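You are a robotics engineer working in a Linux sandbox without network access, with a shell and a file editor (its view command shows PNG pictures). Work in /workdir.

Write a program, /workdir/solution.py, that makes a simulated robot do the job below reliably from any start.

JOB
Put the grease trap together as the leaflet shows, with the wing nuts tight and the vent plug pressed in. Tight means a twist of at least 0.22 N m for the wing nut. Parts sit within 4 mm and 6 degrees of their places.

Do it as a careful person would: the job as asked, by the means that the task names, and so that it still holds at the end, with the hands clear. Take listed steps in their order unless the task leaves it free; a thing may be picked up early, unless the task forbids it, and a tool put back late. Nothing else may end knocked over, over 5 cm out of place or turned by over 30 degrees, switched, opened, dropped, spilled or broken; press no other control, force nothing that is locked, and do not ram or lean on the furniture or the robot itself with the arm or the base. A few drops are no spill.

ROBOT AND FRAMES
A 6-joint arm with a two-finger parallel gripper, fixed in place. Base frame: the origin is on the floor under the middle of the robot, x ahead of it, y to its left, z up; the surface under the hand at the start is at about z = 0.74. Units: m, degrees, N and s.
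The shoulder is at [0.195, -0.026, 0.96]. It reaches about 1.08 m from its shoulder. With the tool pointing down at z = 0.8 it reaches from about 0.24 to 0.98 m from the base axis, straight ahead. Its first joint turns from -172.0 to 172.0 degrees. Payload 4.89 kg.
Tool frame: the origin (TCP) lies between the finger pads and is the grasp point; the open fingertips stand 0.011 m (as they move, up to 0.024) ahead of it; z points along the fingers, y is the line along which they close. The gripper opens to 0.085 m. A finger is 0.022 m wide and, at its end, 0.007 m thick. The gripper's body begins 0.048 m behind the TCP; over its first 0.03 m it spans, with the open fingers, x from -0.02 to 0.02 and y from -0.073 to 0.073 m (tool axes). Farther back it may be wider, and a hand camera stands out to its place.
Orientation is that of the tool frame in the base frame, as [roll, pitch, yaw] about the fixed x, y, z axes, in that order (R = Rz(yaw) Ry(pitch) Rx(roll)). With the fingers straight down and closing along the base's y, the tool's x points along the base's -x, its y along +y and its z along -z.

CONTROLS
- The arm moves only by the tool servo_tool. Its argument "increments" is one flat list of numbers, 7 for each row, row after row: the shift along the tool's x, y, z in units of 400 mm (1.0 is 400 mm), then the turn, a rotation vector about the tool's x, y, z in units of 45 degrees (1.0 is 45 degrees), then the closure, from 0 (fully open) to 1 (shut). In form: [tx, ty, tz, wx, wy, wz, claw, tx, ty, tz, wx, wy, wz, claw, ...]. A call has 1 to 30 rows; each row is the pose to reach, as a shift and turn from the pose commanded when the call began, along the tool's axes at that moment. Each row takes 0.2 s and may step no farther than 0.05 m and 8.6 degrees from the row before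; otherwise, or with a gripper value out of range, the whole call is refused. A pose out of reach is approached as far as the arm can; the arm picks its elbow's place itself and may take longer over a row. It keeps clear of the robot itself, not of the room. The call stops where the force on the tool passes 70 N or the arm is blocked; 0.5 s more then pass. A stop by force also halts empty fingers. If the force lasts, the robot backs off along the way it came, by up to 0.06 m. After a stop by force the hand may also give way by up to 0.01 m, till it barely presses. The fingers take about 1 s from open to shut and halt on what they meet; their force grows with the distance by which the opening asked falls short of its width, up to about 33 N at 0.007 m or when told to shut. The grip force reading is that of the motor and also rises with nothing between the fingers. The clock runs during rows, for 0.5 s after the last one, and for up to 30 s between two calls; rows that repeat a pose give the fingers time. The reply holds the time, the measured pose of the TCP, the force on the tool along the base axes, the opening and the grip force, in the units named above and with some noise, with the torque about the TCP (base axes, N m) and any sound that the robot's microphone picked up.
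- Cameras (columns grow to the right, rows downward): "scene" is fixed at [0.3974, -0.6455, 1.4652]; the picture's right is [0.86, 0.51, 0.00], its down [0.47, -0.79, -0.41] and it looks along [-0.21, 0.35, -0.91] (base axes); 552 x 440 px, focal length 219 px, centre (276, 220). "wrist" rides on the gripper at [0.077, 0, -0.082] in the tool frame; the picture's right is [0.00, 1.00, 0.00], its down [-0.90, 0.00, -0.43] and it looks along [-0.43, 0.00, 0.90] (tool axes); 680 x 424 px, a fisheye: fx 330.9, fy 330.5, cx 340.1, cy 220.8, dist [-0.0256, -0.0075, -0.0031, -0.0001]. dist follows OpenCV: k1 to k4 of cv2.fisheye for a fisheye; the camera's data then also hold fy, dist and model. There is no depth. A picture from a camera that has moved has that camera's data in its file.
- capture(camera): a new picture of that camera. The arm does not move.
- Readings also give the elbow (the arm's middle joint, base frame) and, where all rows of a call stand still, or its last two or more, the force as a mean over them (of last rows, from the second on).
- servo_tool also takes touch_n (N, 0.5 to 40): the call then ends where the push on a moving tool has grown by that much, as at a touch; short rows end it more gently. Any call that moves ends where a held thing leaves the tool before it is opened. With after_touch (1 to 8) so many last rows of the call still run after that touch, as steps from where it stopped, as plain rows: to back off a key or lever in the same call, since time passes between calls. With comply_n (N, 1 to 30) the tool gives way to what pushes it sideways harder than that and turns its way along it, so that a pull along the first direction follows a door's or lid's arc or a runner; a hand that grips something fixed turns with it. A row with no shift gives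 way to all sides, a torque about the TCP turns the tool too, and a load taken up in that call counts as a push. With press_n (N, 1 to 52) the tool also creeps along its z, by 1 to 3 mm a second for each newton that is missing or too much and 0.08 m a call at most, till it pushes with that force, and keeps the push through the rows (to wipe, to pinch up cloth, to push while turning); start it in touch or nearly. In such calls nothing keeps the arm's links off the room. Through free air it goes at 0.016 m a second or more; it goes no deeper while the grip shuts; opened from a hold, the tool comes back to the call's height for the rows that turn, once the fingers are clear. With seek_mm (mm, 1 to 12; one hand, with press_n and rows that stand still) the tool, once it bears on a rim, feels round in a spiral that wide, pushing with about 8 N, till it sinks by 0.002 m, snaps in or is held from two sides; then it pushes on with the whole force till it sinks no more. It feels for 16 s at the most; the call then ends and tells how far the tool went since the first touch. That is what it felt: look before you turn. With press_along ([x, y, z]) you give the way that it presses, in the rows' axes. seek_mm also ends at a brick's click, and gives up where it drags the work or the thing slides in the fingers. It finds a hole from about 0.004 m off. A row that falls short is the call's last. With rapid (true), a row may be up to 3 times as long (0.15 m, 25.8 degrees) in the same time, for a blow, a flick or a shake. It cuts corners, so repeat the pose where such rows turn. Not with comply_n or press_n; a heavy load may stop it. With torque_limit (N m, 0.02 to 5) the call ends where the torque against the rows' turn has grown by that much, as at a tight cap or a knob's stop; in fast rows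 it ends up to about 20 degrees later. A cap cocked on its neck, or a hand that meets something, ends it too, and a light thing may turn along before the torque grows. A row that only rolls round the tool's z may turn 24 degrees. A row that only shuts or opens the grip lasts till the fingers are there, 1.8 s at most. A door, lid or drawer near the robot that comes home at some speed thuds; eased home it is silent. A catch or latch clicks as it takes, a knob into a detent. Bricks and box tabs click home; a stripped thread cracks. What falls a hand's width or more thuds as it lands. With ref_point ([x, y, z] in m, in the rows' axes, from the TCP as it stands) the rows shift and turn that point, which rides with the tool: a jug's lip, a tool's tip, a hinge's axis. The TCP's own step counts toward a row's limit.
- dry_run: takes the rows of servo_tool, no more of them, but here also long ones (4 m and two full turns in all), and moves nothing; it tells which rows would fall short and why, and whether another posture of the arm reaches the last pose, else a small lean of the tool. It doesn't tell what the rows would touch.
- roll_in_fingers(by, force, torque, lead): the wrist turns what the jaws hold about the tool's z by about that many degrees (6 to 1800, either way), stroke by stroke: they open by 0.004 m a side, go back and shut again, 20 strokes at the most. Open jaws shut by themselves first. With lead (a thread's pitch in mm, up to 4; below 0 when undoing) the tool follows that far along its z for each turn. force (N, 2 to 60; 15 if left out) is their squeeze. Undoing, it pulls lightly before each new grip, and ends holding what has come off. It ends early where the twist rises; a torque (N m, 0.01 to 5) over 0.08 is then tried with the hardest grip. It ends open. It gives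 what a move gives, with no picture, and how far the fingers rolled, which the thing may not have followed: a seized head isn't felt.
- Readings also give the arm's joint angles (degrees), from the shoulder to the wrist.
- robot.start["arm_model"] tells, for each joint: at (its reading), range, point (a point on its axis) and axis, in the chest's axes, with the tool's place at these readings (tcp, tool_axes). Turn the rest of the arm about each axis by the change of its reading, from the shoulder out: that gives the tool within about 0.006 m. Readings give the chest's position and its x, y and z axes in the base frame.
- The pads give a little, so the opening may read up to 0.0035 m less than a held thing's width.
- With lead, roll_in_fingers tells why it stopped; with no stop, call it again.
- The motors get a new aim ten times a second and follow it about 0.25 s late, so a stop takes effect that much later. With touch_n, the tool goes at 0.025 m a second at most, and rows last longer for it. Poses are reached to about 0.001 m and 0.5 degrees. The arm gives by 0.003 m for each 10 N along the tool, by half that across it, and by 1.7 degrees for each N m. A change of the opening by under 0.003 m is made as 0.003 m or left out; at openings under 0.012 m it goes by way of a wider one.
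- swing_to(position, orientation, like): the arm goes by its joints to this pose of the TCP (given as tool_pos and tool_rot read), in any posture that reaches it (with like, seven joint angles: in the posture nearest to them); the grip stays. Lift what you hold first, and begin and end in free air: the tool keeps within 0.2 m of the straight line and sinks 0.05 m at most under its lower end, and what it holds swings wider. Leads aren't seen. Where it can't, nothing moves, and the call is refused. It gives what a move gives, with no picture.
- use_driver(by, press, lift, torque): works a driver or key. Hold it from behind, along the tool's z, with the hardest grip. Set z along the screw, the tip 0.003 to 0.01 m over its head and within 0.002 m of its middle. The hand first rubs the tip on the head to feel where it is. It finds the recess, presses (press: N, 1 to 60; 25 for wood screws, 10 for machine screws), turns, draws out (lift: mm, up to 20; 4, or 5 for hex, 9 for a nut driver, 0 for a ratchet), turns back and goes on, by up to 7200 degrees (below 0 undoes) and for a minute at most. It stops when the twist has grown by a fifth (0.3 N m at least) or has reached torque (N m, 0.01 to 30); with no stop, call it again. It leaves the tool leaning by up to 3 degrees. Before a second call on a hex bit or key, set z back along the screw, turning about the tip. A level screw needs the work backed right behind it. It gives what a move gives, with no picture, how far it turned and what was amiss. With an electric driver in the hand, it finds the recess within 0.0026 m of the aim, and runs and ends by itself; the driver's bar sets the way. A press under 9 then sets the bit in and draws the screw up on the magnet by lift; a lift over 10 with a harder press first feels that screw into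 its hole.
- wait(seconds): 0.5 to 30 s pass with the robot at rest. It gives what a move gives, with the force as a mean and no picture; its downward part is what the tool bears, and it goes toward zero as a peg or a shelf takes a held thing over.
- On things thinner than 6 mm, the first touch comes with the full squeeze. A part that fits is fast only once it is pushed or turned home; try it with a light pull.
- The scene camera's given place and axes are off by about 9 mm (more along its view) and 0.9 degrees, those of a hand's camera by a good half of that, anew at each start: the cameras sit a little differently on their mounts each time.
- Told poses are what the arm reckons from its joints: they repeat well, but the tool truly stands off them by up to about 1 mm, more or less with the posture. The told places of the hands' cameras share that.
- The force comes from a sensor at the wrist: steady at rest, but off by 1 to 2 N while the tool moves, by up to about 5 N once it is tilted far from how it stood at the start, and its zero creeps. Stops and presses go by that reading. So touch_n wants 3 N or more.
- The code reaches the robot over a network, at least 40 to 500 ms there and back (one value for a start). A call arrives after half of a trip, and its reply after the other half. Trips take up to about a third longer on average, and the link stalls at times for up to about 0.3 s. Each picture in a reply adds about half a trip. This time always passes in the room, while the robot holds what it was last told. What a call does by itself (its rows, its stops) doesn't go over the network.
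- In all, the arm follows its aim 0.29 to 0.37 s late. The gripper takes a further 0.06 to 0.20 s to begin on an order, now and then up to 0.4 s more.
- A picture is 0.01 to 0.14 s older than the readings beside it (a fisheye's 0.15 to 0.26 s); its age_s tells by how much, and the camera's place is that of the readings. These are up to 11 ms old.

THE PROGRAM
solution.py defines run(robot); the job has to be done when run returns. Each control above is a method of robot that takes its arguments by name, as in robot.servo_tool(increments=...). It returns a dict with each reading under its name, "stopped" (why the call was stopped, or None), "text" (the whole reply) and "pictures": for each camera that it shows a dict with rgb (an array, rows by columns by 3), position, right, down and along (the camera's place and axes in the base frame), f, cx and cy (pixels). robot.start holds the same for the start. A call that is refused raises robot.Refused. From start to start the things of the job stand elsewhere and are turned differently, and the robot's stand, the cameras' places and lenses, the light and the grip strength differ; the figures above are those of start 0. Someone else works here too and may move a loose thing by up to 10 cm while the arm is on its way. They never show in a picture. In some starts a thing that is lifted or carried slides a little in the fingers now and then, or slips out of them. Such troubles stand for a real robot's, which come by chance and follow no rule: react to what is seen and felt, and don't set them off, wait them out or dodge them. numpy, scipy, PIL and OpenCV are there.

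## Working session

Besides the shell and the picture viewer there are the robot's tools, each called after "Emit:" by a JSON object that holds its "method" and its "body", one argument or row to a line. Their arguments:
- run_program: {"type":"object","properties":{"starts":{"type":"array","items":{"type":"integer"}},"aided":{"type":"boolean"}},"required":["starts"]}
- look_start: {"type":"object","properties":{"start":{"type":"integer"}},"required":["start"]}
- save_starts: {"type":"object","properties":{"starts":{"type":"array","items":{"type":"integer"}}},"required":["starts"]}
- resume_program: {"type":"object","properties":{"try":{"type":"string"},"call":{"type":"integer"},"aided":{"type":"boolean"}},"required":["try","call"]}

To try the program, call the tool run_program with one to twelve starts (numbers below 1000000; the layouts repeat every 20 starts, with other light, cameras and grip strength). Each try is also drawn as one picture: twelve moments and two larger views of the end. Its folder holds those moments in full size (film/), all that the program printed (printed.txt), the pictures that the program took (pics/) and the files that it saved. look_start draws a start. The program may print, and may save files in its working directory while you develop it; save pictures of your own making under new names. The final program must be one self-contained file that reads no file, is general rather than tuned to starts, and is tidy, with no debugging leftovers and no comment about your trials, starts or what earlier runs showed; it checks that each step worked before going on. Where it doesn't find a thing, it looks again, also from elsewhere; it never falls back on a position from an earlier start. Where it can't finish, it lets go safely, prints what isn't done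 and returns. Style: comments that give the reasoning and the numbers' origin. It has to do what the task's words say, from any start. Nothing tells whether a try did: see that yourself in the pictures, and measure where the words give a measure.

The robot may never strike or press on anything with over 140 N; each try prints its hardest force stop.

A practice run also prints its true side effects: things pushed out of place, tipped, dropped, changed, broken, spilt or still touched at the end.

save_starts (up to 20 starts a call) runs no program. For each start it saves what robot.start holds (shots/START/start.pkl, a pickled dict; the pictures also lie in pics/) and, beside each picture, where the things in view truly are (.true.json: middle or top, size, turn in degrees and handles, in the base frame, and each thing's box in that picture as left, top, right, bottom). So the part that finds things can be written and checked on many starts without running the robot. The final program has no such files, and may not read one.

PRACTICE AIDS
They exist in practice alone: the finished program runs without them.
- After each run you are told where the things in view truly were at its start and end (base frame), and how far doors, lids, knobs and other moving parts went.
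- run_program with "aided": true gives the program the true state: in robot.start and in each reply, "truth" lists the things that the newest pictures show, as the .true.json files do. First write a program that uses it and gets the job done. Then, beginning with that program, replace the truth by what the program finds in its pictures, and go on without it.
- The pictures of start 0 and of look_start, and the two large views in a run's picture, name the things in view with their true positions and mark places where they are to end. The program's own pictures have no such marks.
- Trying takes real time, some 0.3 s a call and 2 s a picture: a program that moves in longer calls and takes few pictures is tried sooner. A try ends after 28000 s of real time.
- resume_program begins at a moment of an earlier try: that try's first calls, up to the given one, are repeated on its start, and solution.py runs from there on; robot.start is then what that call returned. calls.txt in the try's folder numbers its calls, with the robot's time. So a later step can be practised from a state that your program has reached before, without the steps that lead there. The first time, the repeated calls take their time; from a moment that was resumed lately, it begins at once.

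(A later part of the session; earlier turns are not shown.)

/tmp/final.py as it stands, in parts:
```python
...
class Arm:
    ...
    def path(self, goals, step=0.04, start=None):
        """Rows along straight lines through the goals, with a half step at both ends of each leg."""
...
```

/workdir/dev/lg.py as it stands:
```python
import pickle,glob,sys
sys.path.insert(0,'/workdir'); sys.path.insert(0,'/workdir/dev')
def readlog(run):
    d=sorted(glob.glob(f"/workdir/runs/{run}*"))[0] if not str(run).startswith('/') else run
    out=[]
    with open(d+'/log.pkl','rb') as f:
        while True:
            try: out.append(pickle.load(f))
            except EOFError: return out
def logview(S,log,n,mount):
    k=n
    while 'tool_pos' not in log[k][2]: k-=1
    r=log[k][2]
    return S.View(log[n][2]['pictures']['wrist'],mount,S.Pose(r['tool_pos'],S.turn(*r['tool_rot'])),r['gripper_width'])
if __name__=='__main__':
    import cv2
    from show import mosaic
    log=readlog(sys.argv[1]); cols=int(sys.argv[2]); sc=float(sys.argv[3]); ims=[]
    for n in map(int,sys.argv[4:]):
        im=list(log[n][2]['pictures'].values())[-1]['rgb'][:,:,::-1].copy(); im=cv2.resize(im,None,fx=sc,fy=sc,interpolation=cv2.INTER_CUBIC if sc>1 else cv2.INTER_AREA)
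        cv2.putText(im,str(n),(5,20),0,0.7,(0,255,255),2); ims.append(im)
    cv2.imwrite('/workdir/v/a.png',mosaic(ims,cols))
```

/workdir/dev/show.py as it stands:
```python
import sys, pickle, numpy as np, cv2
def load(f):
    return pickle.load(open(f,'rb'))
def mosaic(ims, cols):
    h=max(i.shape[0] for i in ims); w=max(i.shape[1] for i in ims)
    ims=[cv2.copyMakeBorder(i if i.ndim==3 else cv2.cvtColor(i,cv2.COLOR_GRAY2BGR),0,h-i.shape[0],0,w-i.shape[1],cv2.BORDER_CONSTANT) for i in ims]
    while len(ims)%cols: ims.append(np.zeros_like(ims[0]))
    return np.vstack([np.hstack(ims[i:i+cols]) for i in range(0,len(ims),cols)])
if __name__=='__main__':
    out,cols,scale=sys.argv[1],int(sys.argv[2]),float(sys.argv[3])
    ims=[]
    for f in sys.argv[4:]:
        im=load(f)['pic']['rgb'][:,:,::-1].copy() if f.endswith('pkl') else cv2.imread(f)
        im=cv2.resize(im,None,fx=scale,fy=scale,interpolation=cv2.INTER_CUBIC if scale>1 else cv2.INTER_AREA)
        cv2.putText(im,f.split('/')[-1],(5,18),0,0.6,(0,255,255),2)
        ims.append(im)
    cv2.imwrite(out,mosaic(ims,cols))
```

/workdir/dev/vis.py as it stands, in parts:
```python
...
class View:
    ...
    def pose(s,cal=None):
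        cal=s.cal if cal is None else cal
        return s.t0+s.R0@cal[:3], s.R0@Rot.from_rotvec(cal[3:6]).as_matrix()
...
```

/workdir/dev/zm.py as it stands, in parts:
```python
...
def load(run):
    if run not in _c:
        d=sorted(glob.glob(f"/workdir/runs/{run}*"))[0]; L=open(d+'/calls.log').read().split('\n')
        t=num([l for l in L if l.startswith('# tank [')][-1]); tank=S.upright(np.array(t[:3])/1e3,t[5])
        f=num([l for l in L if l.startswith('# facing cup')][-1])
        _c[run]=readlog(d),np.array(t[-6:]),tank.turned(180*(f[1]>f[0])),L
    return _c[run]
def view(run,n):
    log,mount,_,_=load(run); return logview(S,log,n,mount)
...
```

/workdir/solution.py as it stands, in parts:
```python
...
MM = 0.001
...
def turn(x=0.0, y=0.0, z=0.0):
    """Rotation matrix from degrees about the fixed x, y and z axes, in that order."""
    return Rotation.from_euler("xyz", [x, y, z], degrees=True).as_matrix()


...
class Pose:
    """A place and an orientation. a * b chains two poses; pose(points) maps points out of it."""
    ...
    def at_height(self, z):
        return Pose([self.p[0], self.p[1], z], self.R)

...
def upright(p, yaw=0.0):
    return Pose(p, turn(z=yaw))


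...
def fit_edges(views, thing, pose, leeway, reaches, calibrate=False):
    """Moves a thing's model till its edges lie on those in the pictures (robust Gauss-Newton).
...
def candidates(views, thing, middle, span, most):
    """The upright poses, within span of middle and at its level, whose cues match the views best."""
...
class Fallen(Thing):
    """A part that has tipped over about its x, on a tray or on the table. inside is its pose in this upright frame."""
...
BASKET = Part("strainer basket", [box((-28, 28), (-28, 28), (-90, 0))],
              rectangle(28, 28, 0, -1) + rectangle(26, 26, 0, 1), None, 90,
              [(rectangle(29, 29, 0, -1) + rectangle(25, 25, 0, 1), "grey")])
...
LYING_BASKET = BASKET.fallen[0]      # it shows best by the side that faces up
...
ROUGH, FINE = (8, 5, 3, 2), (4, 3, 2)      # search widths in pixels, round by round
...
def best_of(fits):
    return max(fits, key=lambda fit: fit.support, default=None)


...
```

```bash
cd /workdir; sed -n 1480,1800p solution.py
```

```text
                (0, 180), range(4), np.linspace(-1, 1, 5), range(-40, 41, 20), range(-45, 46, 15)):
            stood, corner = on_edge(quarters)
            foot, point = pose.turned(half) * stood.inverse(), (corner - 11 * MM) * [share, 0, 1]
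            # Askew fingers stop a little short, so that the upper one stays off the plate.
            hand = foot * Pose(point, turn(x=skew)) * pinch(UP * abs(skew) / 15 * MM, part.width, 0, pitch)
            lean, solid = 180 - hand.tilt, np.linalg.norm(stood(part.gaps) - point, axis=1).min() > 5 * MM
            if lean > 60 or not solid or (low := hand(points)[:, 2].min()) < TRAY - 2 * MM:
                continue
            if room(hand, points, obstacles) > MM:
                cost = self.cost(hand, points, obstacles) + 0.2 * lean + 0.5 * abs(skew) + 5 * (quarters > 0)
                cost += 0.5 * max(0, TRAY_RIM + 10 * MM - low) / MM      # a rim or a clip may be in the way
                grasp = pinch(point, part.width, 0, pitch)
                ways.append((cost, hand, foot.R @ turn(x=skew / 2) @ grasp.R[:, 2], grasp.inverse() * stood))
        if not ways or cheapest(ways)[0] > 200:      # by then it is out of reach or of the wrist's range
            raise Missing(f"the {part.name} lies where the fingers can't get at it")
        return cheapest(ways)[1:]

    def retrieve(self, part):
        """Takes a baffle that was dropped, or that sticks in the tank, by whichever edge is free."""
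        arm = self.arm
        pose = self.bench.find_dropped(part)
        hand, way_in, held = self.plan_dropped(part, pose)
        entry = hand.shifted(-30 * MM * way_in)
        arm.travel(entry.at_height(max(LEANING, entry.p[2])), LEANING + 0.03, ASKEW)
        if not arm.descend(entry):
            arm.send(arm.path([hand], 3 * MM), touch_n=TOUCH)
        if np.linalg.norm(arm.pose.p - hand.p) < 7 * MM:
            arm.grip(0)
            caught = arm.send(arm.path([arm.aim.raised(0.09)], 5 * MM), touch_n=20)
            if self.holding(part) and not caught:
                self.part, self.held, self.bench.places[part] = part, held, []
                self.origin = self.origin or upright([*pose.p[:2], part.level], pose.yaw)
                return
            arm.grip(ASKEW)
        self.barred.append(hand)
        arm.move(entry.at_height(max(entry.p[2], arm.aim.p[2])), step=5 * MM)
        raise Trouble(f"the fingers didn't get hold of the {part.name}")

    def stand(self, grasp):
        """Stands the held baffle on its tray, midway between two pairs of clips, on the edge that hangs lowest,
        and grips it anew with the grasp. It stays between the fingers all the while, so it can't fall over."""
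        arm, points = self.arm, hand_points(self.part.opening)
        stood, _ = on_edge(round(upright_pitch(self.held) / 90))
        obstacles = self.bench.obstacles(self.origin.p)
        spots = [upright(self.origin([0, y * MM, 0]), self.origin.yaw + half).at_height(TRAY) * stood
                 for y in (30, -30) for half in (0, 180)]
        grasps = self.held.inverse(), grasp
        spot = min(spots, key=lambda spot: sum(awkward(spot * either, points, obstacles) for either in grasps))
        hand = spot * self.held.inverse()
        arm.travel(hand.raised(50 * MM), CARRY + 0.16)
        arm.lower(hand.p[2] - 15 * MM)
        self.check_hold()
        arm.press(15)      # enough to turn it between the pads till its whole foot bears
        arm.grip(9 * MM)
        arm.move(spot * grasp, step=8 * MM)
        arm.grip(0)
        self.held = grasp.inverse()
        self.check_hold()
        return spot

    def regrip(self, grasp):
        """Gives the held baffle the grasp, however it hangs. One that hangs sideways or head down is
        first gripped aslant by a corner, which lets the hand stand it on its next edge."""
        while quarters := round(upright_pitch(self.held) / 90):
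            (stood, corner), side = on_edge(quarters), np.sign(quarters)
            self.stand(stood.inverse() * pinch((corner - 11 * MM) * [side, 0, 1], self.part.width, 0, -48 * side))
        spot = self.stand(grasp)
        view = self.arm.look()
        self.lift(view.tool * baffle_in_hand(view, self.part, view.tool.inverse() * spot, standing=True), view)

    def in_hand(self, view, guess):
        """The held part's pose in the tool frame, as the view shows it. Its weight draws it down between
        the pads, and it may swing there; in a short part that neither shows nor matters."""
        part = self.part
        if part in BAFFLES:
            return baffle_in_hand(view, part, guess)
        view = view.behind(fingers=(view.tool, finger_boxes(part.width + 4 * MM)))      # it sees in between the pads

        def fit_from(down, swing):
            pose = view.tool * guess * Pose([0, 0, -down], turn(y=swing))
            return fit_edges([view], Held(part), pose, (0, 0.5, 4, 0, 3 * part.long, 0), (6, 4, 3, 2))

        # The fit at the moment of gripping tells how well the model can match.
        fit = fit_from(0, 0)
        self.match = self.match or fit.support
        if fit.support < 0.8 * self.match:
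            swings = (0, 4, -4, 8, -8) if part.long else (0,)
            slides = product(np.arange(0, part.top - part.grip_z + 7 * MM, 5 * MM), swings)
            other = best_of(fit_from(*slide) for slide in slides)
            fit = other if other.support > fit.support + 0.15 else fit
        return view.tool.inverse() * fit.pose if fit.support > 0.6 * self.match else guess

    def tank_shows(self, view, overview):
        return self.bench.follow_tank(view.behind(part=(view.tool, [self.held(self.part.corners)])), overview)

    def carry(self, goal, clearance=0.0):
        """Takes the held part to over the goal."""
        hand = goal * self.held.inverse()
        hand = hand.raised(CARRY + clearance - goal(self.part.corners)[:, 2].min())
        self.arm.travel(hand, hand.p[2] - clearance)

    def line_up(self, seat):
        """Carries the part to over its seat, with a fresh look at both the tank and the part in the hand."""
        arm, bench, part = self.arm, self.bench, self.part
        for _ in range(TRIES):
            tank = bench.tank
            if part is LID:      # it hides what is under it, so the look is taken from beside the tank
                side = tank.R[:, 1] * np.sign(tank.R[:, 1] @ (SHOULDER - tank.p))
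                self.carry((tank * seat).shifted(0.19 * side), 0.05)
            else:
                self.carry(tank * seat)
            view = arm.look()
            self.held = self.in_hand(view, self.held * self.bias.inverse()) * self.bias
            if not self.tank_shows(view, False):
                arm.travel(bench.from_above(), CLEAR)
                if not self.tank_shows(arm.look(), True):
                    continue
            if apart(tank, bench.tank) < 3 * MM:
                return self.carry(bench.tank * seat)
        raise Trouble("the tank couldn't be made out")

    def put(self, seat):
        """Lowers the held part into its seat and lets go."""
        arm, part, gripped = self.arm, self.part, self.held
        self.line_up(seat)
        self.check_hold()
        slide = gripped.inverse() * self.held
        if part in BAFFLES and (abs(slide.p[2]) > 10 * MM or slide.tilt > 1):      # half of its hold is gone by then
            raise Trouble(f"the {part.name} has slid in the fingers")
        target = self.bench.tank * seat
        goal = target * self.held.inverse()
        entry = goal.raised(part.rim + 4 * MM - seat.p[2] + part.height)
        on_rim = arm.lower(entry.p[2], 0.02)
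        # A baffle has 1.5 mm of play between the walls. Pushing on one that is caught at an end would
        # swing it in the fingers, so it is lifted and tried a little farther along instead.
        for nudge in [] if on_rim else [0, 2, -2, 4, -4] if part in BAFFLES else [0]:
            self.check_hold()
            arm.move(arm.aim.at_height(entry.p[2]))
            arm.settle(entry.shifted(nudge * MM * target.R[:, 0]), self.held([0, 0, -part.height]))
            arm.lower(goal.p[2] - part.slack - 2 * MM)
            on_rim = arm.pose.p[2] > entry.p[2] - 12 * MM
            if not on_rim:
                break
        self.check_hold()
        if arm.pose.p[2] > goal.p[2] + part.slack and not (on_rim and part in BAFFLES):
            arm.press(part.push, seek_mm=5)
        # The plug's push is more than the pads hold, so they end anywhere along it; feel() has the last word.
        deepest = 20 * MM if part is PLUG else part.slack
        if not self.holding(part) or not -deepest < arm.pose.p[2] - goal.p[2] < part.slack:
            raise Trouble(f"the {part.name} didn't go into its place")
        arm.grip(part.opening)
        self.part = None

    def feel(self, part, seat):
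        """Sets the fingertips on the part's top and pushes it home; returns how far it stands proud."""
        arm, opening = self.arm, max(0.0, part.width - 9 * MM)
        top = (self.bench.tank * seat).raised(part.top + finger_reach(opening)) * Pose(R=FINGERS_DOWN)
        above = top.at_height(max(top.p[2] + 15 * MM, arm.aim.p[2]))
        arm.travel(above, above.p[2], opening)
        arm.lower(top.p[2] - 6 * MM, 2 * MM)
        # The plug may lack less than can be felt to its snap, so it always gets its push. A part that
        # stands more than 25 mm proud hasn't entered its seat, and no push would help.
        if (-3 if part is PLUG else 1.5) * MM < arm.pose.p[2] - top.p[2] < 25 * MM:
            arm.press(part.push)
        proud = arm.pose.p[2] - top.p[2]
        arm.send(arm.path([above]))      # not run(): the robot may take the end of the push for a lost hold
        return proud

    def check_seat(self, part, seat):
        proud = self.feel(part, seat)
        if not -3.5 * MM < proud < 2.5 * MM:      # a firm push reads 1 mm too deep
            raise Astray(f"the {part.name} isn't seated", (self.bench.tank * seat).raised(proud) if proud > 0 else None)

    def check_lid(self, seat):
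        """Checks the lid by sight. From now on it hides the gasket, and the tank is followed by it."""
        bench = self.bench
        for across in 90, 0, 45:
            view = bench.look_at(bench.tank.p, 0.24, bench.outward(bench.tank.yaw + across), -15)
            fit = fit_edges([view], LID, bench.tank * seat, (3, 3, 0, 0, 0, 1), ROUGH)
            lid = facing([view], fit.pose, VENT)
            if lid and abs(wrap(lid.yaw - bench.tank.yaw)) > 90:
                raise Astray("the lid's vent is at the wrong end", lid)
            if lid:
                bench.landmark = CLOSED_TANK, bench.tank.inverse() * lid
                return
        raise Trouble("the lid couldn't be made out on the tank")

    def start_nut(self, seat):
        """Gives the nut that rests on its stud the first turn, under a light push so that the thread catches."""
        arm, hand = self.arm, self.bench.tank * seat * NUT.grasp()      # a new grip, upright and on the stud's axis
        arm.settle(hand.at_height(max(hand.p[2], arm.aim.p[2])))
        arm.lower(hand.p[2])
        arm.grip(0)
        if not self.holding(NUT):
            raise Astray("the wing nut isn't on its stud", None)
        arm.press(4, 5)
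        self.turned = WRIST_RANGE - 3 - wrist_angle(arm.aim)
        arm.send(rolled(arm.aim, self.turned), press_n=4, torque_limit=0.15)
        arm.grip(WINGS)

    def screw_down(self, seat):
        """Runs the nut down to the lid, half a turn a stroke. The rows of a stroke only roll, since
        torque_limit watches the axis of their first turn, however slight that is."""
        arm = self.arm
        hand = self.bench.tank * seat * NUT.grasp()
        whole = 360 * THREAD / PITCH
        arm.move(Pose(hand.p, hand_rotation(hand_yaw(arm.aim.R))).at_height(arm.aim.p[2]))
        while self.turned < 1.5 * whole:
            # The hand yields to the stud's sideways push, by 2/3 of the arm's give of 0.15 mm a newton.
            top = arm.aim.shifted(0.1 * MM * arm.force).at_height(hand.p[2] - THREAD * min(1, self.turned / whole))
            back = [arm.aim, top] + rolled(top, -180 * (wrist_angle(top) > 180 - WRIST_RANGE))
            sweep = WRIST_RANGE - 3 - wrist_angle(back[-1])
            forth = rolled(back[-1], sweep, PITCH * sweep / 360)
            claws = [1 - WINGS / FULL_OPENING] * (len(back) + 1) + [1] * (len(forth) + 3)
            bound = arm.send(back + back[-1:] * 2 + forth + forth[-1:] * 2, claws, torque_limit=0.12)
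            self.turned += wrist_angle(arm.pose) - wrist_angle(back[-1])
            if bound:
                arm.grip(WINGS)
                if self.turned > 0.7 * whole:      # sooner than that, it can't be the lid
                    return
                break
            if not self.holding(NUT):
                raise Astray("the wing nut came off its stud", None)
        arm.grip(WINGS)
        raise Trouble("the wing nut doesn't run down its thread")

    def tighten(self):
        """Turns in small steps till the twist, read at rest, is enough. It rises by up to 0.025 N m a degree."""
        arm = self.arm
        if wrist_angle(arm.aim) > 20:
            arm.run(rolled(arm.aim, -180))
        idle = arm.twist
        arm.grip(0)
        while (twist := abs(arm.twist - idle)) < TIGHT:
            if wrist_angle(arm.aim) > WRIST_RANGE - 10:
                raise Trouble("the wing nut doesn't get tight")
            rows = rolled(arm.aim, np.clip((TIGHT - twist) / 0.025, 2, 8), rate=6)
            arm.run(rows + rows[-1:] * 2)
        arm.grip(WINGS)

    def recover(self, seat):
        """After a trouble: straight up, with open fingers unless they hold their part. Says whether
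        the part was lost right over its seat; else it is looked for where it fell."""
        arm, part = self.arm, self.part
        landed = False
        if part and not self.holding(part):
            pose = arm.pose * self.held
            landed = apart(pose, self.bench.tank * seat) < 10 * MM
            self.bench.places[part].insert(0, upright([*pose.p[:2], part.level], pose.yaw))
            self.part = None
            arm.grip(part.opening)
        elif not part and arm.claw == 1 and arm.opening > 1.5 * MM:
            arm.grip(min(FULL_OPENING, arm.opening + 15 * MM))
        arm.send(arm.path([arm.aim.at_height(max(arm.aim.p[2], LEANING))], 0.01))
        return landed

    def install(self, part, seat):
        """One step of the leaflet. After a trouble it is taken up again from where the part then is."""
        placed, stuck, last = False, None, None
        if part in BAFFLES:      # each has its own clips
            self.origin = None
        for attempt in range(TRIES):
            try:
                if not placed:
                    if attempt and part in BAFFLES:
                        if not self.part:
                            self.retrieve(part)
                        _, grasp, turned_seat = self.plan(part, self.origin, seat)
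                        self.regrip(grasp)
                    elif not self.part:
                        pose, grasp, turned_seat = self.hover(part, stuck, seat) if stuck else self.approach(part, seat)
                        stuck = None
                        self.take(part, pose, grasp)
                    self.put(turned_seat)
                    placed = True
                if part is NUT:
                    if not self.turned:
                        self.start_nut(turned_seat)
                    self.screw_down(turned_seat)
                    self.tighten()
                else:
                    self.check_seat(part, turned_seat)
                if part is LID:
                    self.check_lid(seat)
                self.bench.fitted.append((part, seat))
                self.bench.forget(part, self.bench.tank * seat)
                return
            except Trouble as trouble:
                last = trouble
                print(f"Trouble: {trouble}.")
                if isinstance(trouble, Missing) and (attempt or part not in BAFFLES):
                    break
                if isinstance(trouble, Astray):
                    placed, stuck = False, trouble.pose
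                placed |= self.recover(seat)
        raise last

    def finish(self):
        """Puts back what is still in the hand and leaves the hand open, well over the bench."""
        arm = self.arm
        if self.part:
            self.carry(self.origin)
            arm.lower((self.origin * self.held.inverse()).p[2] - 6 * MM)
            arm.grip(self.part.opening)
        arm.travel(arm.aim.at_height(max(arm.aim.p[2], 1.02)), 1.02, FULL_OPENING)


def run(robot):
    job = Job(robot)
    try:
        job.bench.survey()
        for part, seat in STEPS:
            job.install(part, seat)
        print("The grease trap is put together.")
    except (Trouble, robot.Refused) as trouble:
        left = ", ".join(part.name for part, _ in STEPS[len(job.bench.fitted):])
        print(f"Stopped, as {trouble}. Not done: {left}.")
    try:
        job.finish()
    except (Trouble, robot.Refused) as trouble:
        print(f"The hand isn't clear, as {trouble}.")
```

```bash
cd /workdir/dev; cat zm.py | head -40; cat t55.py; for s in 254 255 258; do echo == $s; grep -n "DROP\|FAILED" ../runs/034_start$s/calls.log | cut -c1-200; done
```

```text
# zm.py cols half scale RUN:n:x,y,z ...  zoomed crops around a world point
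import sys,re; sys.path.insert(0,'/workdir')
import numpy as np, cv2
from lg import *
import solution as S
from show import mosaic
num=lambda s:[float(x) for x in re.findall(r'-?\d+\.?\d*(?:e-?\d+)?',s)]
_c={}
def load(run):
    if run not in _c:
        d=sorted(glob.glob(f"/workdir/runs/{run}*"))[0]; L=open(d+'/calls.log').read().split('\n')
        t=num([l for l in L if l.startswith('# tank [')][-1]); tank=S.upright(np.array(t[:3])/1e3,t[5])
        f=num([l for l in L if l.startswith('# facing cup')][-1])
        _c[run]=readlog(d),np.array(t[-6:]),tank.turned(180*(f[1]>f[0])),L
    return _c[run]
def view(run,n):
    log,mount,_,_=load(run); return logview(S,log,n,mount)
if __name__=='__main__':
    cols,h,sc=int(sys.argv[1]),int(sys.argv[2]),float(sys.argv[3]); ims=[]
    for a in sys.argv[4:]:
        run,ns,p=a.split(':')
        for n in ns.split(','):
            v=view(run,int(n)); u=v.project(np.array([num(p)])/1e3)[0].round().astype(int)
            im=cv2.copyMakeBorder(v.picture['rgb'][:,:,::-1].copy(),400,400,400,400,0)[u[1]+400-h:u[1]+400+h,u[0]+400-h:u[0]+400+h]
            im=cv2.resize(im,None,fx=sc,fy=sc,interpolation=cv2.INTER_CUBIC); cv2.putText(im,run[-3:]+' '+n,(5,15),0,0.5,(0,255,255),1); ims.append(im)
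    cv2.imwrite('/workdir/v/a.png',mosaic(ims,cols))
from zm import *
from solution import *
S._say=lambda *a:said.append(a)
run='028_start244'; tank=load(run)[2]
b=Bench(None); b.tank=tank
for ns in [(105,107),(109,111),(113,115),(117,119),(121,123),(125,127),(129,131),(133,135),(137,139),(141,143),(145,147),(149,151),(149,153)]:
    said=[]
    r=b.loose([view(run,n) for n in ns],BASKET,np.array([.45,-.417,0]),0.25)
    print(ns,[S._ps(x*Pose(-UP*.045)) for x in r],sorted([(float(x[1]),x[2],x[0]) for x in said[0][2]])[::-1][:1],said[1:2])
== 254
177:# DROP strainer basket 5 17 [5.6 -253.2 142.0 | 0.00 -0.08 25.33]
214:# FAILED strainer basket search budget
== 255
150:# DROP strainer basket 3 22 [-83.5 -289.0 124.3 | 0.00 -0.11 -92.82]
199:# FAILED strainer basket search budget
== 258
151:# DROP strainer basket 6 22 [85.9 163.2 142.0 | 0.04 0.35 96.09]
174:# DROP strainer basket 6 22 [78.3 151.2 142.0 | 0.02 0.21 101.36]
229:# FAILED strainer basket search budget
```

```bash
cd /workdir/dev; cat dbg.py; python3 - <<'E'
import pickle
for s in (254,255,258):
    L=pickle.load(open(f'../runs/034_start{s}/log.pkl','rb'))
    print(type(L),len(L))
    e=L[-1]
    print(type(e), e.keys() if hasattr(e,'keys') else [type(x) for x in e])
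E
```

```text
import pickle as _pickle, time as _time
class _Spy:
    def __init__(s, robot):
        s.r = robot; s.start = robot.start; s.Refused = robot.Refused; s.n = 0; s.f = open('log.pkl', 'wb'); s.t = open('calls.log', 'w')
        _pickle.dump(('start', {}, robot.start), s.f); s.truth = robot.start.get('truth'); s.t0 = _time.time()
    def __getattr__(s, name):
        def call(**kw):
            try: d = getattr(s.r, name)(**kw)
            except s.Refused as e:
                s.t.write(f'REFUSED {name} {kw} {e}\n'); s.t.flush(); raise
            s.n += 1
            if d.get('truth'): s.truth = d['truth']
            _pickle.dump((name, kw, d), s.f); s.f.flush()
            opts = {k: (v if k != 'press_along' else '') for k, v in kw.items() if k != 'increments'}
            skip = ('clock', 'tool_pos', 'tool_rot', 'ft_force', 'moment', 'gripper_width', 'gripper_force', 'joint angles', 'elbow', 'chest', 'joints allow', 'taken', 'mean force')
            extra = [l.replace('the force on the tool changed by as much as was asked; the commanded pose now lies on the row\'s line, as far along as the tool got', 'TOUCH') for l in d['text'].split('\n') if not l.startswith(skip)]
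            if 'tool_pos' in d:
                s.t.write(f"{s.n} t{d['clock']} r{len(kw.get('increments', []))//7} {opts or ''} p{d['tool_pos']} {d['tool_rot']} F{d.get('mean force', d['ft_force'])} M{d['moment'][2]} w{d['gripper_width']} g{d['gripper_force']} j{d['joint angles'][-1]} {' | '.join(extra)}\n")
            else: s.t.write(f"{s.n} {name} {opts['camera'] if name == 'capture' else ''} real{_time.time() - s.t0:.0f} {' | '.join(extra)}\n")
            s.t.flush()
            return d
        return call
def _say(*a):
    _spy.t.write('# ' + ' '.join(str(x) for x in a).replace('np.float64', '').replace('np.float32', '') + '\n'); _spy.t.flush()
def _ps(P): return '[%.1f %.1f %.1f | %.2f %.2f %.2f]' % (*(P.p * 1000), *Rotation.from_matrix(P.R).as_euler('xyz', degrees=True))
def _truth(part, pose):
    ts = [t for t in _spy.truth or [] if part.name in t['name']]
    if ts:
        c = pose([0, 0, (part.top - part.height) / 2])
        t = min(ts, key=lambda t: np.linalg.norm(t['centre'] - c))
        _say('   truth-est', ((t['centre'] - c) @ pose.R * 1000).round(0), 'yaw %.0f' % wrap(t['yaw'] - pose.yaw, 90) if part.period else '', 'tilt', t['tilt'], 'est tilt %.0f' % pose.tilt)
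_run = run
def run(robot):
    global _spy
    _spy = _Spy(robot)
    _run(_spy)
<class 'tuple'> 3
<class 'dict'> dict_keys(['stopped', 'text', 'clock', 'tool_pos', 'tool_rot', 'ft_force', 'moment', 'gripper_width', 'gripper_force', 'joint angles', 'elbow', 'chest position', 'chest axes', 'truth', 'pictures', 'arm_model'])
<class 'tuple'> 3
<class 'dict'> dict_keys(['stopped', 'text', 'clock', 'tool_pos', 'tool_rot', 'ft_force', 'moment', 'gripper_width', 'gripper_force', 'joint angles', 'elbow', 'chest position', 'chest axes', 'truth', 'pictures', 'arm_model'])
<class 'tuple'> 3
<class 'dict'> dict_keys(['stopped', 'text', 'clock', 'tool_pos', 'tool_rot', 'ft_force', 'moment', 'gripper_width', 'gripper_force', 'joint angles', 'elbow', 'chest position', 'chest axes', 'truth', 'pictures', 'arm_model'])
```

```bash
cd /workdir/dev; cat lg.py; python3 - <<'E'
import sys; sys.path.insert(0,'/workdir/dev')
from lg import *
for s in (254,255,258):
    log=readlog(f'../runs/034_start{s}')
    last=None
    for i,(name,kw,d) in enumerate(log):
        for t in d.get('truth') or []:
            if 'basket' in t['name']: last=(i,t)
    print(s,last)
E
for s in 254 255 258; do echo == $s; awk '/DROP/{f=1} f' ../runs/034_start$s/calls.log | grep -v "^[0-9]* t" | cut -c1-200 | tail -40; done
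```

```text
import pickle,glob,sys
sys.path.insert(0,'/workdir'); sys.path.insert(0,'/workdir/dev')
def readlog(run):
    d=sorted(glob.glob(f"/workdir/runs/{run}*"))[0] if not str(run).startswith('/') else run
    out=[]
    with open(d+'/log.pkl','rb') as f:
        while True:
            try: out.append(pickle.load(f))
            except EOFError: return out
def logview(S,log,n,mount):
    k=n
    while 'tool_pos' not in log[k][2]: k-=1
    r=log[k][2]
    return S.View(log[n][2]['pictures']['wrist'],mount,S.Pose(r['tool_pos'],S.turn(*r['tool_rot'])),r['gripper_width'])
if __name__=='__main__':
    import cv2
    from show import mosaic
    log=readlog(sys.argv[1]); cols=int(sys.argv[2]); sc=float(sys.argv[3]); ims=[]
    for n in map(int,sys.argv[4:]):
        im=list(log[n][2]['pictures'].values())[-1]['rgb'][:,:,::-1].copy(); im=cv2.resize(im,None,fx=sc,fy=sc,interpolation=cv2.INTER_CUBIC if sc>1 else cv2.INTER_AREA)
        cv2.putText(im,str(n),(5,20),0,0.7,(0,255,255),2); ims.append(im)
    cv2.imwrite('/workdir/v/a.png',mosaic(ims,cols))
254 (133, {'name': 'strainer basket', 'centre': [0.286, -0.649, 0.797], 'size': [0.056, 0.056, 0.09], 'yaw': -135.0, 'tilt': 37, 'foot_top_z': [0.744, 0.85]})
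255 (119, {'name': 'strainer basket', 'centre': [0.393, -0.234, 0.779], 'size': [0.056, 0.056, 0.09], 'yaw': -87.0, 'tilt': 105, 'foot_top_z': [0.74, 0.818]})
258 (139, {'name': 'strainer basket', 'centre': [0.579, -0.481, 0.78], 'size': [0.056, 0.056, 0.09], 'yaw': 16.0, 'tilt': 90, 'foot_top_z': [0.744, 0.817]})
== 254
# DROP strainer basket 5 17 [5.6 -253.2 142.0 | 0.00 -0.08 25.33]
# TROUBLE the arm was stopped: the held thing left the tool
# plan strainer basket cost 4.7 tilt 0 j6 76
110 capture wrist real318 
# matches strainer basket []
112 capture wrist real323 
# matches strainer basket [('[287.7 -561.7 765.5 | 96.50 2.19 -130.75]', (0.41), 507)]
114 capture wrist real329 
116 capture wrist real334 
# matches strainer basket [('[873.8 -449.4 765.3 | 97.69 0.67 -131.63]', (0.42), 580), ('[988.3 -539.5 773.7 | 86.28 7.05 121.97]', (0.54), 580), ('[905.8 -357.3 758.5 | 86.67 7.90 -46.93]', (0.42), 5
118 capture wrist real341 
120 capture wrist real345 
# matches strainer basket [('[265.9 -632.3 770.4 | 86.57 -2.48 -39.55]', (0.53), 580), ('[253.1 -592.1 779.1 | 85.44 5.09 -134.35]', (0.52), 540), ('[314.7 -560.5 762.9 | 89.92 1.39 139.42]', (0.42), 
122 capture wrist real351 
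124 capture wrist real356 
# matches strainer basket [('[388.8 -124.5 834.1 | 0.00 0.00 44.47]', (0.5), 108), ('[365.1 -148.1 834.0 | 0.00 0.00 44.71]', (0.51), 108), ('[735.5 -130.0 769.2 | 90.03 27.93 -134.57]', (0.42), 580),
126 capture wrist real361 
128 capture wrist real366 
# matches strainer basket [('[296.9 -635.6 835.0 | 0.00 0.00 45.82]', (0.41), 216), ('[277.7 -658.4 829.5 | 0.00 0.00 47.60]', (0.4), 216), ('[321.2 -609.7 766.2 | 94.69 0.76 144.02]', (0.43), 580), (
130 capture wrist real371 
132 capture wrist real375 
# matches strainer basket [('[718.6 -663.5 774.1 | 91.55 -5.50 133.47]', (0.41), 536), ('[697.9 -695.8 768.3 | 92.52 -13.87 -43.30]', (0.51), 549), ('[860.8 -673.6 764.2 | 88.36 -2.00 119.34]', (0.48)
# TROUBLE search budget
# FAILED strainer basket search budget
== 255
# DROP strainer basket 3 22 [-83.5 -289.0 124.3 | 0.00 -0.11 -92.82]
# TROUBLE the arm was stopped: the held thing left the tool
# plan strainer basket cost 3.9 tilt 0 j6 35
92 capture wrist real259 
# matches strainer basket [('[436.7 -231.5 789.8 | 75.06 0.26 92.50]', (0.89), 290), ('[405.8 -180.6 758.8 | 103.54 3.70 -179.03]', (0.57), 250), ('[463.7 -264.1 767.2 | 88.09 -2.52 2.08]', (0.4), 290
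# mouth 28.7 2.1
94 capture wrist real265 
# matches strainer basket [('[434.0 -235.2 771.1 | 87.33 0.48 90.54]', (0.61), 500), ('[434.0 -235.2 771.1 | 87.33 0.48 90.54]', (0.61), 500)]
96 capture wrist real271 
98 capture wrist real275 
# matches strainer basket [('[475.4 392.5 764.5 | 85.07 3.59 4.86]', (0.62), 580), ('[535.2 405.1 768.7 | 93.35 3.01 -80.21]', (0.46), 580), ('[475.0 397.1 762.5 | 88.74 3.60 4.90]', (0.57), 580)]
100 capture wrist real282 
102 capture wrist real287 
# matches strainer basket [('[824.3 -121.1 775.5 | 87.01 0.64 174.68]', (0.5), 580), ('[721.4 -192.7 760.4 | 87.72 -0.55 91.77]', (0.47), 580), ('[688.6 -166.7 763.0 | 91.80 -7.24 -179.02]', (0.45), 5
104 capture wrist real293 
106 capture wrist real299 
# matches strainer basket [('[193.7 256.4 834.1 | 0.00 0.00 89.69]', (0.4), 131), ('[155.7 168.0 834.2 | 0.00 0.00 90.11]', (0.51), 108), ('[198.5 147.0 779.4 | 92.93 -10.93 -1.81]', (0.51), 462), ('[
108 capture wrist real305 
110 capture wrist real310 
# matches strainer basket [('[348.9 -235.4 767.5 | 103.61 -0.69 -88.13]', (0.92), 580), ('[410.9 -236.3 777.2 | 83.40 0.68 88.00]', (0.5), 580), ('[348.9 -235.4 767.5 | 103.61 -0.69 -88.13]', (0.92), 
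# mouth 16.2 30.7
# mouth 16.2 30.7
# mouth 31.1 16.3
# plan strainer basket cost 3.8 tilt 0 j6 28
112 capture wrist real316 
# matches strainer basket [('[388.1 -241.9 831.5 | 0.00 0.00 3.19]', (0.45), 108), ('[445.1 -228.0 770.8 | 91.76 -1.95 93.94]', (0.78), 290), ('[418.7 -235.6 770.5 | 92.29 2.46 90.55]', (0.6), 290), (
# mouth 28.2 31.4
114 capture wrist real321 
# matches strainer basket [('[341.4 -236.7 768.5 | 90.71 -0.12 -83.22]', (0.43), 566), ('[455.7 -227.5 773.8 | 85.27 -1.79 93.29]', (0.44), 580), ('[446.0 -234.6 770.4 | 91.37 1.32 90.65]', (0.54), 57
116 capture wrist real327 
118 capture wrist real332 
# matches strainer basket [('[811.1 17.6 773.5 | 96.16 -2.72 -17.74]', (0.53), 580), ('[902.5 75.7 772.8 | 92.17 2.98 -19.01]', (0.5), 580), ('[894.4 -32.1 773.2 | 94.51 4.47 -18.74]', (0.46), 568), (
# TROUBLE search budget
# FAILED strainer basket search budget
== 258
#   in hand 0.56 190
# gripped [0.0 0.4 0.5 | -0.00 1.29 -0.00] 0.56
#    truth-est [-1. -1.  1.] yaw -0 tilt 0 est tilt 0
# DROP strainer basket 6 22 [78.3 151.2 142.0 | 0.02 0.21 101.36]
# TROUBLE the arm was stopped: the held thing left the tool
# plan strainer basket cost 24.4 tilt 0 j6 8
106 capture wrist real315 
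# matches strainer basket [('[560.0 -444.2 768.4 | 95.60 0.46 -165.32]', (0.76), 290), ('[568.8 -415.5 759.3 | 104.53 4.59 90.74]', (0.51), 290), ('[576.4 -507.4 774.7 | 78.14 -1.06 12.95]', (0.48), 2
# mouth 31.9 9.4
108 capture wrist real321 
# matches strainer basket [('[583.6 -527.2 774.0 | 87.59 -2.82 15.79]', (0.57), 540), ('[591.2 -546.4 773.4 | 90.20 -1.43 15.98]', (0.42), 580), ('[504.5 -457.6 770.5 | 91.72 0.06 -164.17]', (0.49), 4
110 capture wrist real327 
112 capture wrist real333 
114 capture wrist real339 
# matches strainer basket [('[547.6 -304.4 877.1 | 91.16 1.30 2.79]', (0.44), 736), ('[655.0 -291.5 867.1 | 87.79 -2.01 1.64]', (0.41), 752), ('[660.5 -291.6 855.5 | 91.51 -2.64 4.18]', (0.47), 802), 
116 capture wrist real366 
118 capture wrist real370 
# matches strainer basket [('[819.1 76.8 774.1 | 82.14 -9.38 64.42]', (0.42), 540), ('[974.1 -145.3 767.7 | 91.74 -0.63 160.43]', (0.46), 500)]
120 capture wrist real375 
122 capture wrist real379 
# matches strainer basket [('[576.3 -476.1 828.4 | 0.00 0.00 15.87]', (0.55), 216), ('[556.6 -482.1 839.1 | 0.00 0.00 15.68]', (0.46), 216), ('[588.1 -525.9 781.0 | 88.64 -17.21 15.93]', (0.87), 540),
# mouth 8.7 37.5
# mouth 8.7 37.5
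# mouth 8.8 37.4
# plan strainer basket cost 18.9 tilt 0 j6 -71
124 capture wrist real383 
# matches strainer basket [('[559.4 -443.7 760.3 | 92.84 4.24 -163.92]', (0.7), 290), ('[581.4 -414.1 769.7 | 95.73 3.92 88.48]', (0.56), 250), ('[587.3 -553.4 761.7 | 89.05 2.44 15.67]', (0.61), 290)
126 capture wrist real387 
# matches strainer basket [('[557.4 -440.6 768.5 | 89.51 -0.13 -164.22]', (0.49), 580), ('[557.4 -440.6 768.5 | 89.51 -0.13 -164.22]', (0.49), 580)]
128 capture wrist real392 
130 capture wrist real397 
# matches strainer basket [('[266.8 -147.8 832.3 | 0.00 0.00 90.13]', (0.46), 108), ('[260.7 -22.6 773.2 | 89.88 0.19 179.61]', (0.41), 290)]
132 capture wrist real403 
134 capture wrist real408 
# matches strainer basket [('[235.6 -251.7 835.0 | 0.00 0.00 89.92]', (0.52), 108), ('[200.8 -251.4 835.8 | 0.00 0.00 89.73]', (0.53), 108), ('[585.1 -521.4 775.0 | 93.99 -9.44 15.45]', (0.52), 431), 
136 capture wrist real413 
138 capture wrist real417 
# matches strainer basket [('[882.4 -342.9 764.4 | 95.45 11.68 175.21]', (0.64), 580), ('[878.1 -383.4 768.3 | 89.52 11.12 176.97]', (0.54), 580), ('[561.2 -445.5 768.4 | 90.98 4.55 -172.02]', (0.49),
# TROUBLE search budget
# FAILED strainer basket search budget
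```

```bash
cd /workdir/dev; cat build.sh final.sh ed.py; cat t51.py; grep -n "def matches" -A34 p5_find.py; grep -n "def sight" -A16 p5_find.py; grep -n "BASKET" p3_things.py
```

```text
#!/bin/bash
cd /workdir/dev; cat p1_geom.py p2_view.py p2b_search.py p3_things.py p4_arm.py p5_find.py p6_job.py $1 dbg.py > ../solution.py; python3 -m py_compile ../solution.py; python3 -m pyflakes ../solution.py 2>/dev/null
#!/bin/bash
cd /workdir/dev; cat p1_geom.py p2_view.py p2b_search.py p3_things.py p4_arm.py p5_find.py p6_job.py | grep -v '#DBG' > ${1:-../solution.py}; python3 -m py_compile ${1:-../solution.py}; python3 -m pyflakes ${1:-../solution.py} 2>/dev/null
awk 'length>120 {print FNR": "length}' ${1:-../solution.py}; grep -n '_say\|_truth\|_spy\|_ps(' ${1:-../solution.py}; wc -l ${1:-../solution.py}
def edit(f,*pairs):
    s=open(f).read()
    for a,b in pairs:
        assert s.count(a)==1,(f,s.count(a),a); s=s.replace(a,b)
    open(f,'w').write(s)
def between(f,a,b,new):
    s=open(f).read(); i=s.index(a); j=s.index(b,i); open(f,'w').write(s[:i]+new+s[j:])
from zm import *
from solution import *
import time
S._say=lambda *a:said.append(a)
class A: pass
for run,ns,part,p,span in [('027_start121',(175,177),INLET,(446,-700),0.13),('027_start121',(183,185),INLET,(0.03,-0.3),0.3),('027_start121',(195,197),INLET,(0.1,0),0.3),('027_start121',(203,205),INLET,(0.03,-0.3),0.3),('027_start121',(215,217),INLET,(0.1,0),0.3),
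   ('027_start140',(219,),NUT,(110,-726),0.13),('027_start140',(219,221),NUT,(110,-726),0.13),('027_start140',(347,349),NUT,(535,-486),0.13),('027_start140',(339,341),NUT,(535,-486),0.3),('027_start140',(355,357),NUT,(535,-486),0.13),('027_start124',(277,279),NUT,(542,-77),0.13),('027_start124',(342,344),NUT,(542,-77),0.13),('027_start140',(205,207),NUT,(352,-459),0.13),('027_start140',(223,225),NUT,(531,-481),0.13)]:
    b=Bench(None); b.tank=load(run)[2]; said=[]; t=time.time()
    mid=np.r_[p,0]/1e3 if abs(p[0])>1 else b.beside(*p)
    print(run,ns,[S._ps(x) for x in b.loose([view(run,n) for n in ns],part,mid,span)],'%.1fs'%(time.time()-t),sorted([x[1] for x in said[0][2]])[::-1][:5])
34:def matches(views, shapes, middle, span, most=4, floors=(TRAY,)):
35-    """The poses within span of middle in which the views show a part in one of its shapes, on one
36-    of the floors, best first."""
37-    # The contour of what lies on its side isn't level, so two views may blur it where each alone doesn't.
38-    searches = [(shape, views) for shape in shapes]
39-    if len(views) > 1:
40-        searches += [(shape, [view]) for shape in shapes[1:] for view in views[:2]]
41-    fits = []
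42-    for (shape, seen), floor in product(searches, floors):
43-        level = floor - TRAY + shape.level
44-        for pose in candidates(seen, shape, np.r_[middle[:2], level], span, most):
45-            # A baffle's cue is a mere line, which its window or holes may draw aside, so it needs the wider search.
46-            fit = fit_edges(views, shape, pose, shape.leeway, ROUGH if shape in BAFFLES else FINE)
47-            # From above, only the height tells the pipes apart (by 30 mm), or the plug from itself head down (by
48-            # 12 mm). So a fit loses rank once it is farther off its level than a tray's floor is off the table.
49-            off = abs(fit.pose.p[2] - level) / MM
50-            if off < 15 and (shape is shapes[0] or (fit.pose * shape.inside).tilt > TIPPED):
51-                fits.append((0.015 * max(0, off - 4) - fit.support, fit, shape))
52-    _say('matches', shapes[0].name, [(_ps(f.pose * s.inside), round(f.support, 2), f.count) for _, f, s in fits if f.support > 0.4])  #DBG
53-    found = []
54-    for _, fit, shape in sorted(fits, key=lambda ranked: ranked[0]):
55-        pose = fit.pose * shape.inside
56-        if shapes[0] is BASKET and pose.tilt > TIPPED and fit.support > shape.doubt:
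57-            pose = mouth_first(views, pose)
58-        if fit.support > shape.doubt and fit.count > 20 and all(apart(pose, other) > 20 * MM for other in found):
59-            found.append(pose)
60-    return found
61-
62-
63-def mouth_first(views, pose):
64-    """A lying basket has the same outline either way round, but by its mouth its side has no holes."""
65-    band = np.array([(x, 28, z) for z in range(-13, -2) for x in range(-22, 23)]) * MM
66-
67-    def roughness(end):
68-        return sum(view.sample(view.channel("grey"), end(band)).reshape(11, -1).std(1).mean() for view in views)
332:    def sight(self, views, part, place):
333-        """Looks for the part that was at the place, and notes where it is now. None if it doesn't show."""
334-        self.forget(part, place)
335-        found = self.loose(views, part, place.p, MOVED)
336-        if part is LID:
337-            found = [pose for pose in (facing(views, pose, VENT) for pose in found) if pose]
338-        if not found:
339-            return None
340-        place = min(found, key=lambda pose: apart(pose, place)) if part is NUT else found[0]
341-        self.forget(part, place)
342-        self.places[part].insert(0, place)
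343-        return place
344-
345-    def place_of(self, part):
346-        """Where such a part was last seen. If nowhere, the bench is searched side by side, each
347-        from two directions, and then once more from two others. A search goes on where the last one
348-        ended, so that something that merely looks like the part can't hold it up."""
150:BASKET = Part("strainer basket", [box((-28, 28), (-28, 28), (-90, 0))],
153:BASKET.handled(56, 70, -8, rim=-55, doubt=0.7, falls=[90])
154:LYING_BASKET = BASKET.fallen[0]      # it shows best by the side that faces up
155:LYING_BASKET.marks = rectangle(28, 45, 28, 0, 2)
156:LYING_BASKET.cues, LYING_BASKET.doubt = [(LYING_BASKET.marks, "grey")], 0.75
192:         (BASKET, at(-39, 0, -13.5)), (CUP, at(36, 0, -13)), (OUTLET, at(102, 0, -9.5)), (INLET, at(-102, 0, -9.5)),
```

```bash
cd /workdir/dev; ./build.sh >/dev/null; python3 zm.py 4 70 2.6 034_start254:110,112,118,120:286,-649,797 034_start255:92,94,112,114:393,-234,779 034_start258:106,108,124,126:579,-481,780; cp old/final_033.py /tmp/keep.py
```

```text
(no output)
```

View /workdir/v/a.png

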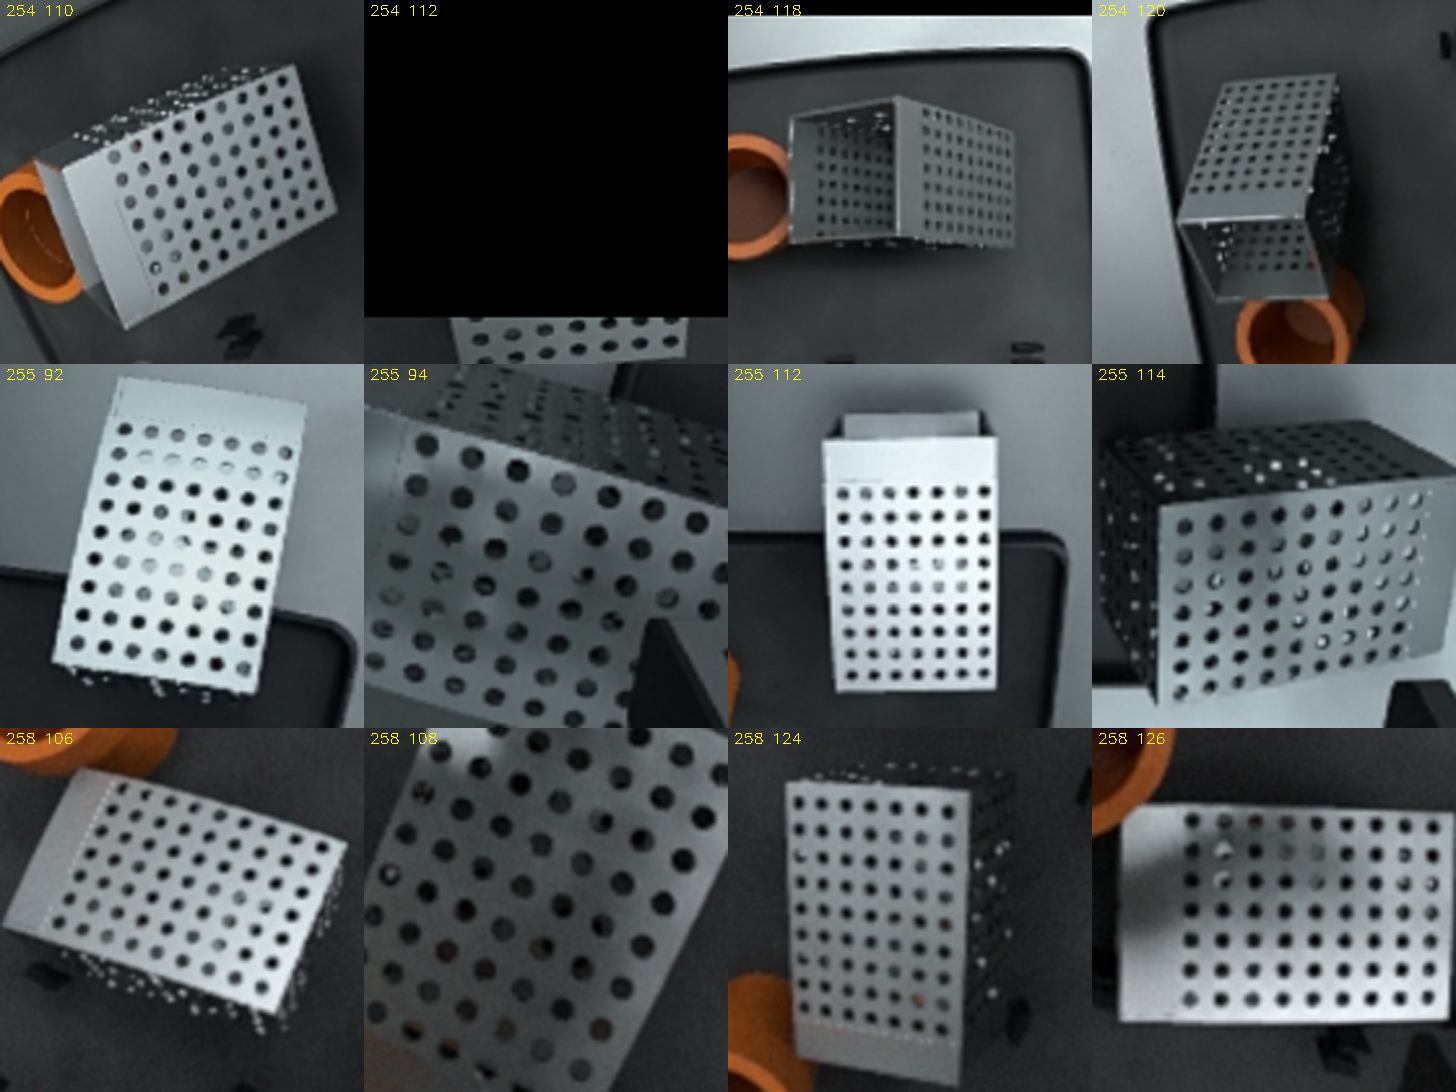

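```bash
cd /workdir/dev; cat > t70.py <<'E'
from zm import *
from solution import *
import time
S._say=lambda *a:None
LEAN=Fallen(BASKET,35)
cases=[('034_start255',(393,-234,779),[(92,),(92,94),(108,110),(112,),(112,114)]),
       ('034_start258',(579,-481,780),[(106,),(106,108),(120,122),(124,),(124,126),(132,134),(136,138)]),
       ('034_start254',(286,-649,797),[(110,),(110,112),(118,120),(126,128)])]
for run,tr,pairs in cases:
    tr=np.array(tr)/1e3
    for ns in pairs:
        views=[view(run,n) for n in ns]; t=time.time()
        for name,shape in ('lie',LYING_BASKET),('lean',LEAN):
            cs=[p for seen in ([views]+[[v] for v in views] if len(views)>1 else [views]) for p in candidates(seen,shape,np.r_[tr[:2],shape.level],0.13,4)]
            fits=sorted([fit_edges(views,shape,p,shape.leeway,FINE) for p in cs],key=lambda f:-f.support)
            if not fits: print(run,ns,name,'none'); continue
            out='%s %s %s first %.2f d%.0f'%(run[-3:],ns,name,fits[0].support,np.linalg.norm(fits[0].pose.p-tr)*1e3)
            f=fits[0]; t1=time.time()
            g=best_of(fit_edges(views,shape,upright(f.pose.p,f.pose.yaw).at_height(shape.level+8*MM)*Pose(R=turn(x,y)),shape.leeway,ROUGH) for x,y in ((15,0),(-15,0),(0,15),(0,-15)))
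            print(out,'-> %.2f d%.0f tilt %.0f'%(g.support,np.linalg.norm(g.pose.p-tr)*1e3,(g.pose*shape.inside).tilt),'%.1fs'%(time.time()-t1))
E
python3 t70.py
```

```text
255 (92,) lie first 0.87 d1 -> 1.00 d1 tilt 74 0.1s
255 (92,) lean first 0.26 d31 -> 0.36 d37 tilt 46 0.1s
255 (92, 94) lie first 0.60 d11 -> 0.88 d0 tilt 75 0.2s
255 (92, 94) lean first 0.23 d32 -> 0.31 d36 tilt 48 0.2s
255 (108, 110) lie first 0.92 d1 -> 0.91 d1 tilt 76 0.2s
255 (108, 110) lean first 0.39 d48 -> 0.44 d71 tilt 52 0.1s
255 (112,) lie first 0.81 d8 -> 0.98 d1 tilt 75 0.1s
255 (112,) lean first 0.39 d45 -> 0.41 d41 tilt 36 0.1s
255 (112, 114) lie first 0.54 d12 -> 0.53 d11 tilt 74 0.2s
255 (112, 114) lean first 0.28 d44 -> 0.30 d47 tilt 39 0.2s
258 (106,) lie first 0.74 d12 -> 0.84 d8 tilt 96 0.1s
258 (106,) lean first 0.30 d18 -> 0.40 d23 tilt 38 0.1s
258 (106, 108) lie first 0.58 d12 -> 0.60 d6 tilt 90 0.2s
258 (106, 108) lean first 0.34 d22 -> 0.33 d26 tilt 38 0.2s
258 (120, 122) lie first 0.92 d3 -> 0.93 d3 tilt 90 0.1s
258 (120, 122) lean first 0.48 d31 -> 0.49 d42 tilt 57 0.1s
258 (124,) lie first 0.70 d20 -> 0.79 d2 tilt 90 0.1s
034_start258 (124,) lean none
258 (124, 126) lie first 0.49 d15 -> 0.53 d9 tilt 89 0.2s
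258 (124, 126) lean first 0.32 d24 -> 0.28 d28 tilt 18 0.2s
258 (132, 134) lie first 0.51 d7 -> 0.66 d6 tilt 90 0.2s
034_start258 (132, 134) lean none
258 (136, 138) lie first 0.57 d103 -> 0.58 d100 tilt 88 0.1s
258 (136, 138) lean first 0.23 d114 -> 0.31 d122 tilt 54 0.2s
254 (110,) lie first 0.74 d34 -> 0.71 d24 tilt 109 0.1s
254 (110,) lean first 0.38 d26 -> 0.37 d21 tilt 49 0.1s
254 (110, 112) lie first 0.63 d30 -> 0.66 d20 tilt 107 0.1s
254 (110, 112) lean first 0.37 d26 -> 0.36 d29 tilt 37 0.1s
254 (118, 120) lie first 0.52 d59 -> 0.47 d69 tilt 105 0.2s
254 (118, 120) lean first 0.77 d2 -> 0.60 d3 tilt 38 0.2s
254 (126, 128) lie first 0.69 d28 -> 0.63 d13 tilt 107 0.2s
254 (126, 128) lean first 0.42 d28 -> 0.45 d33 tilt 29 0.2s
```

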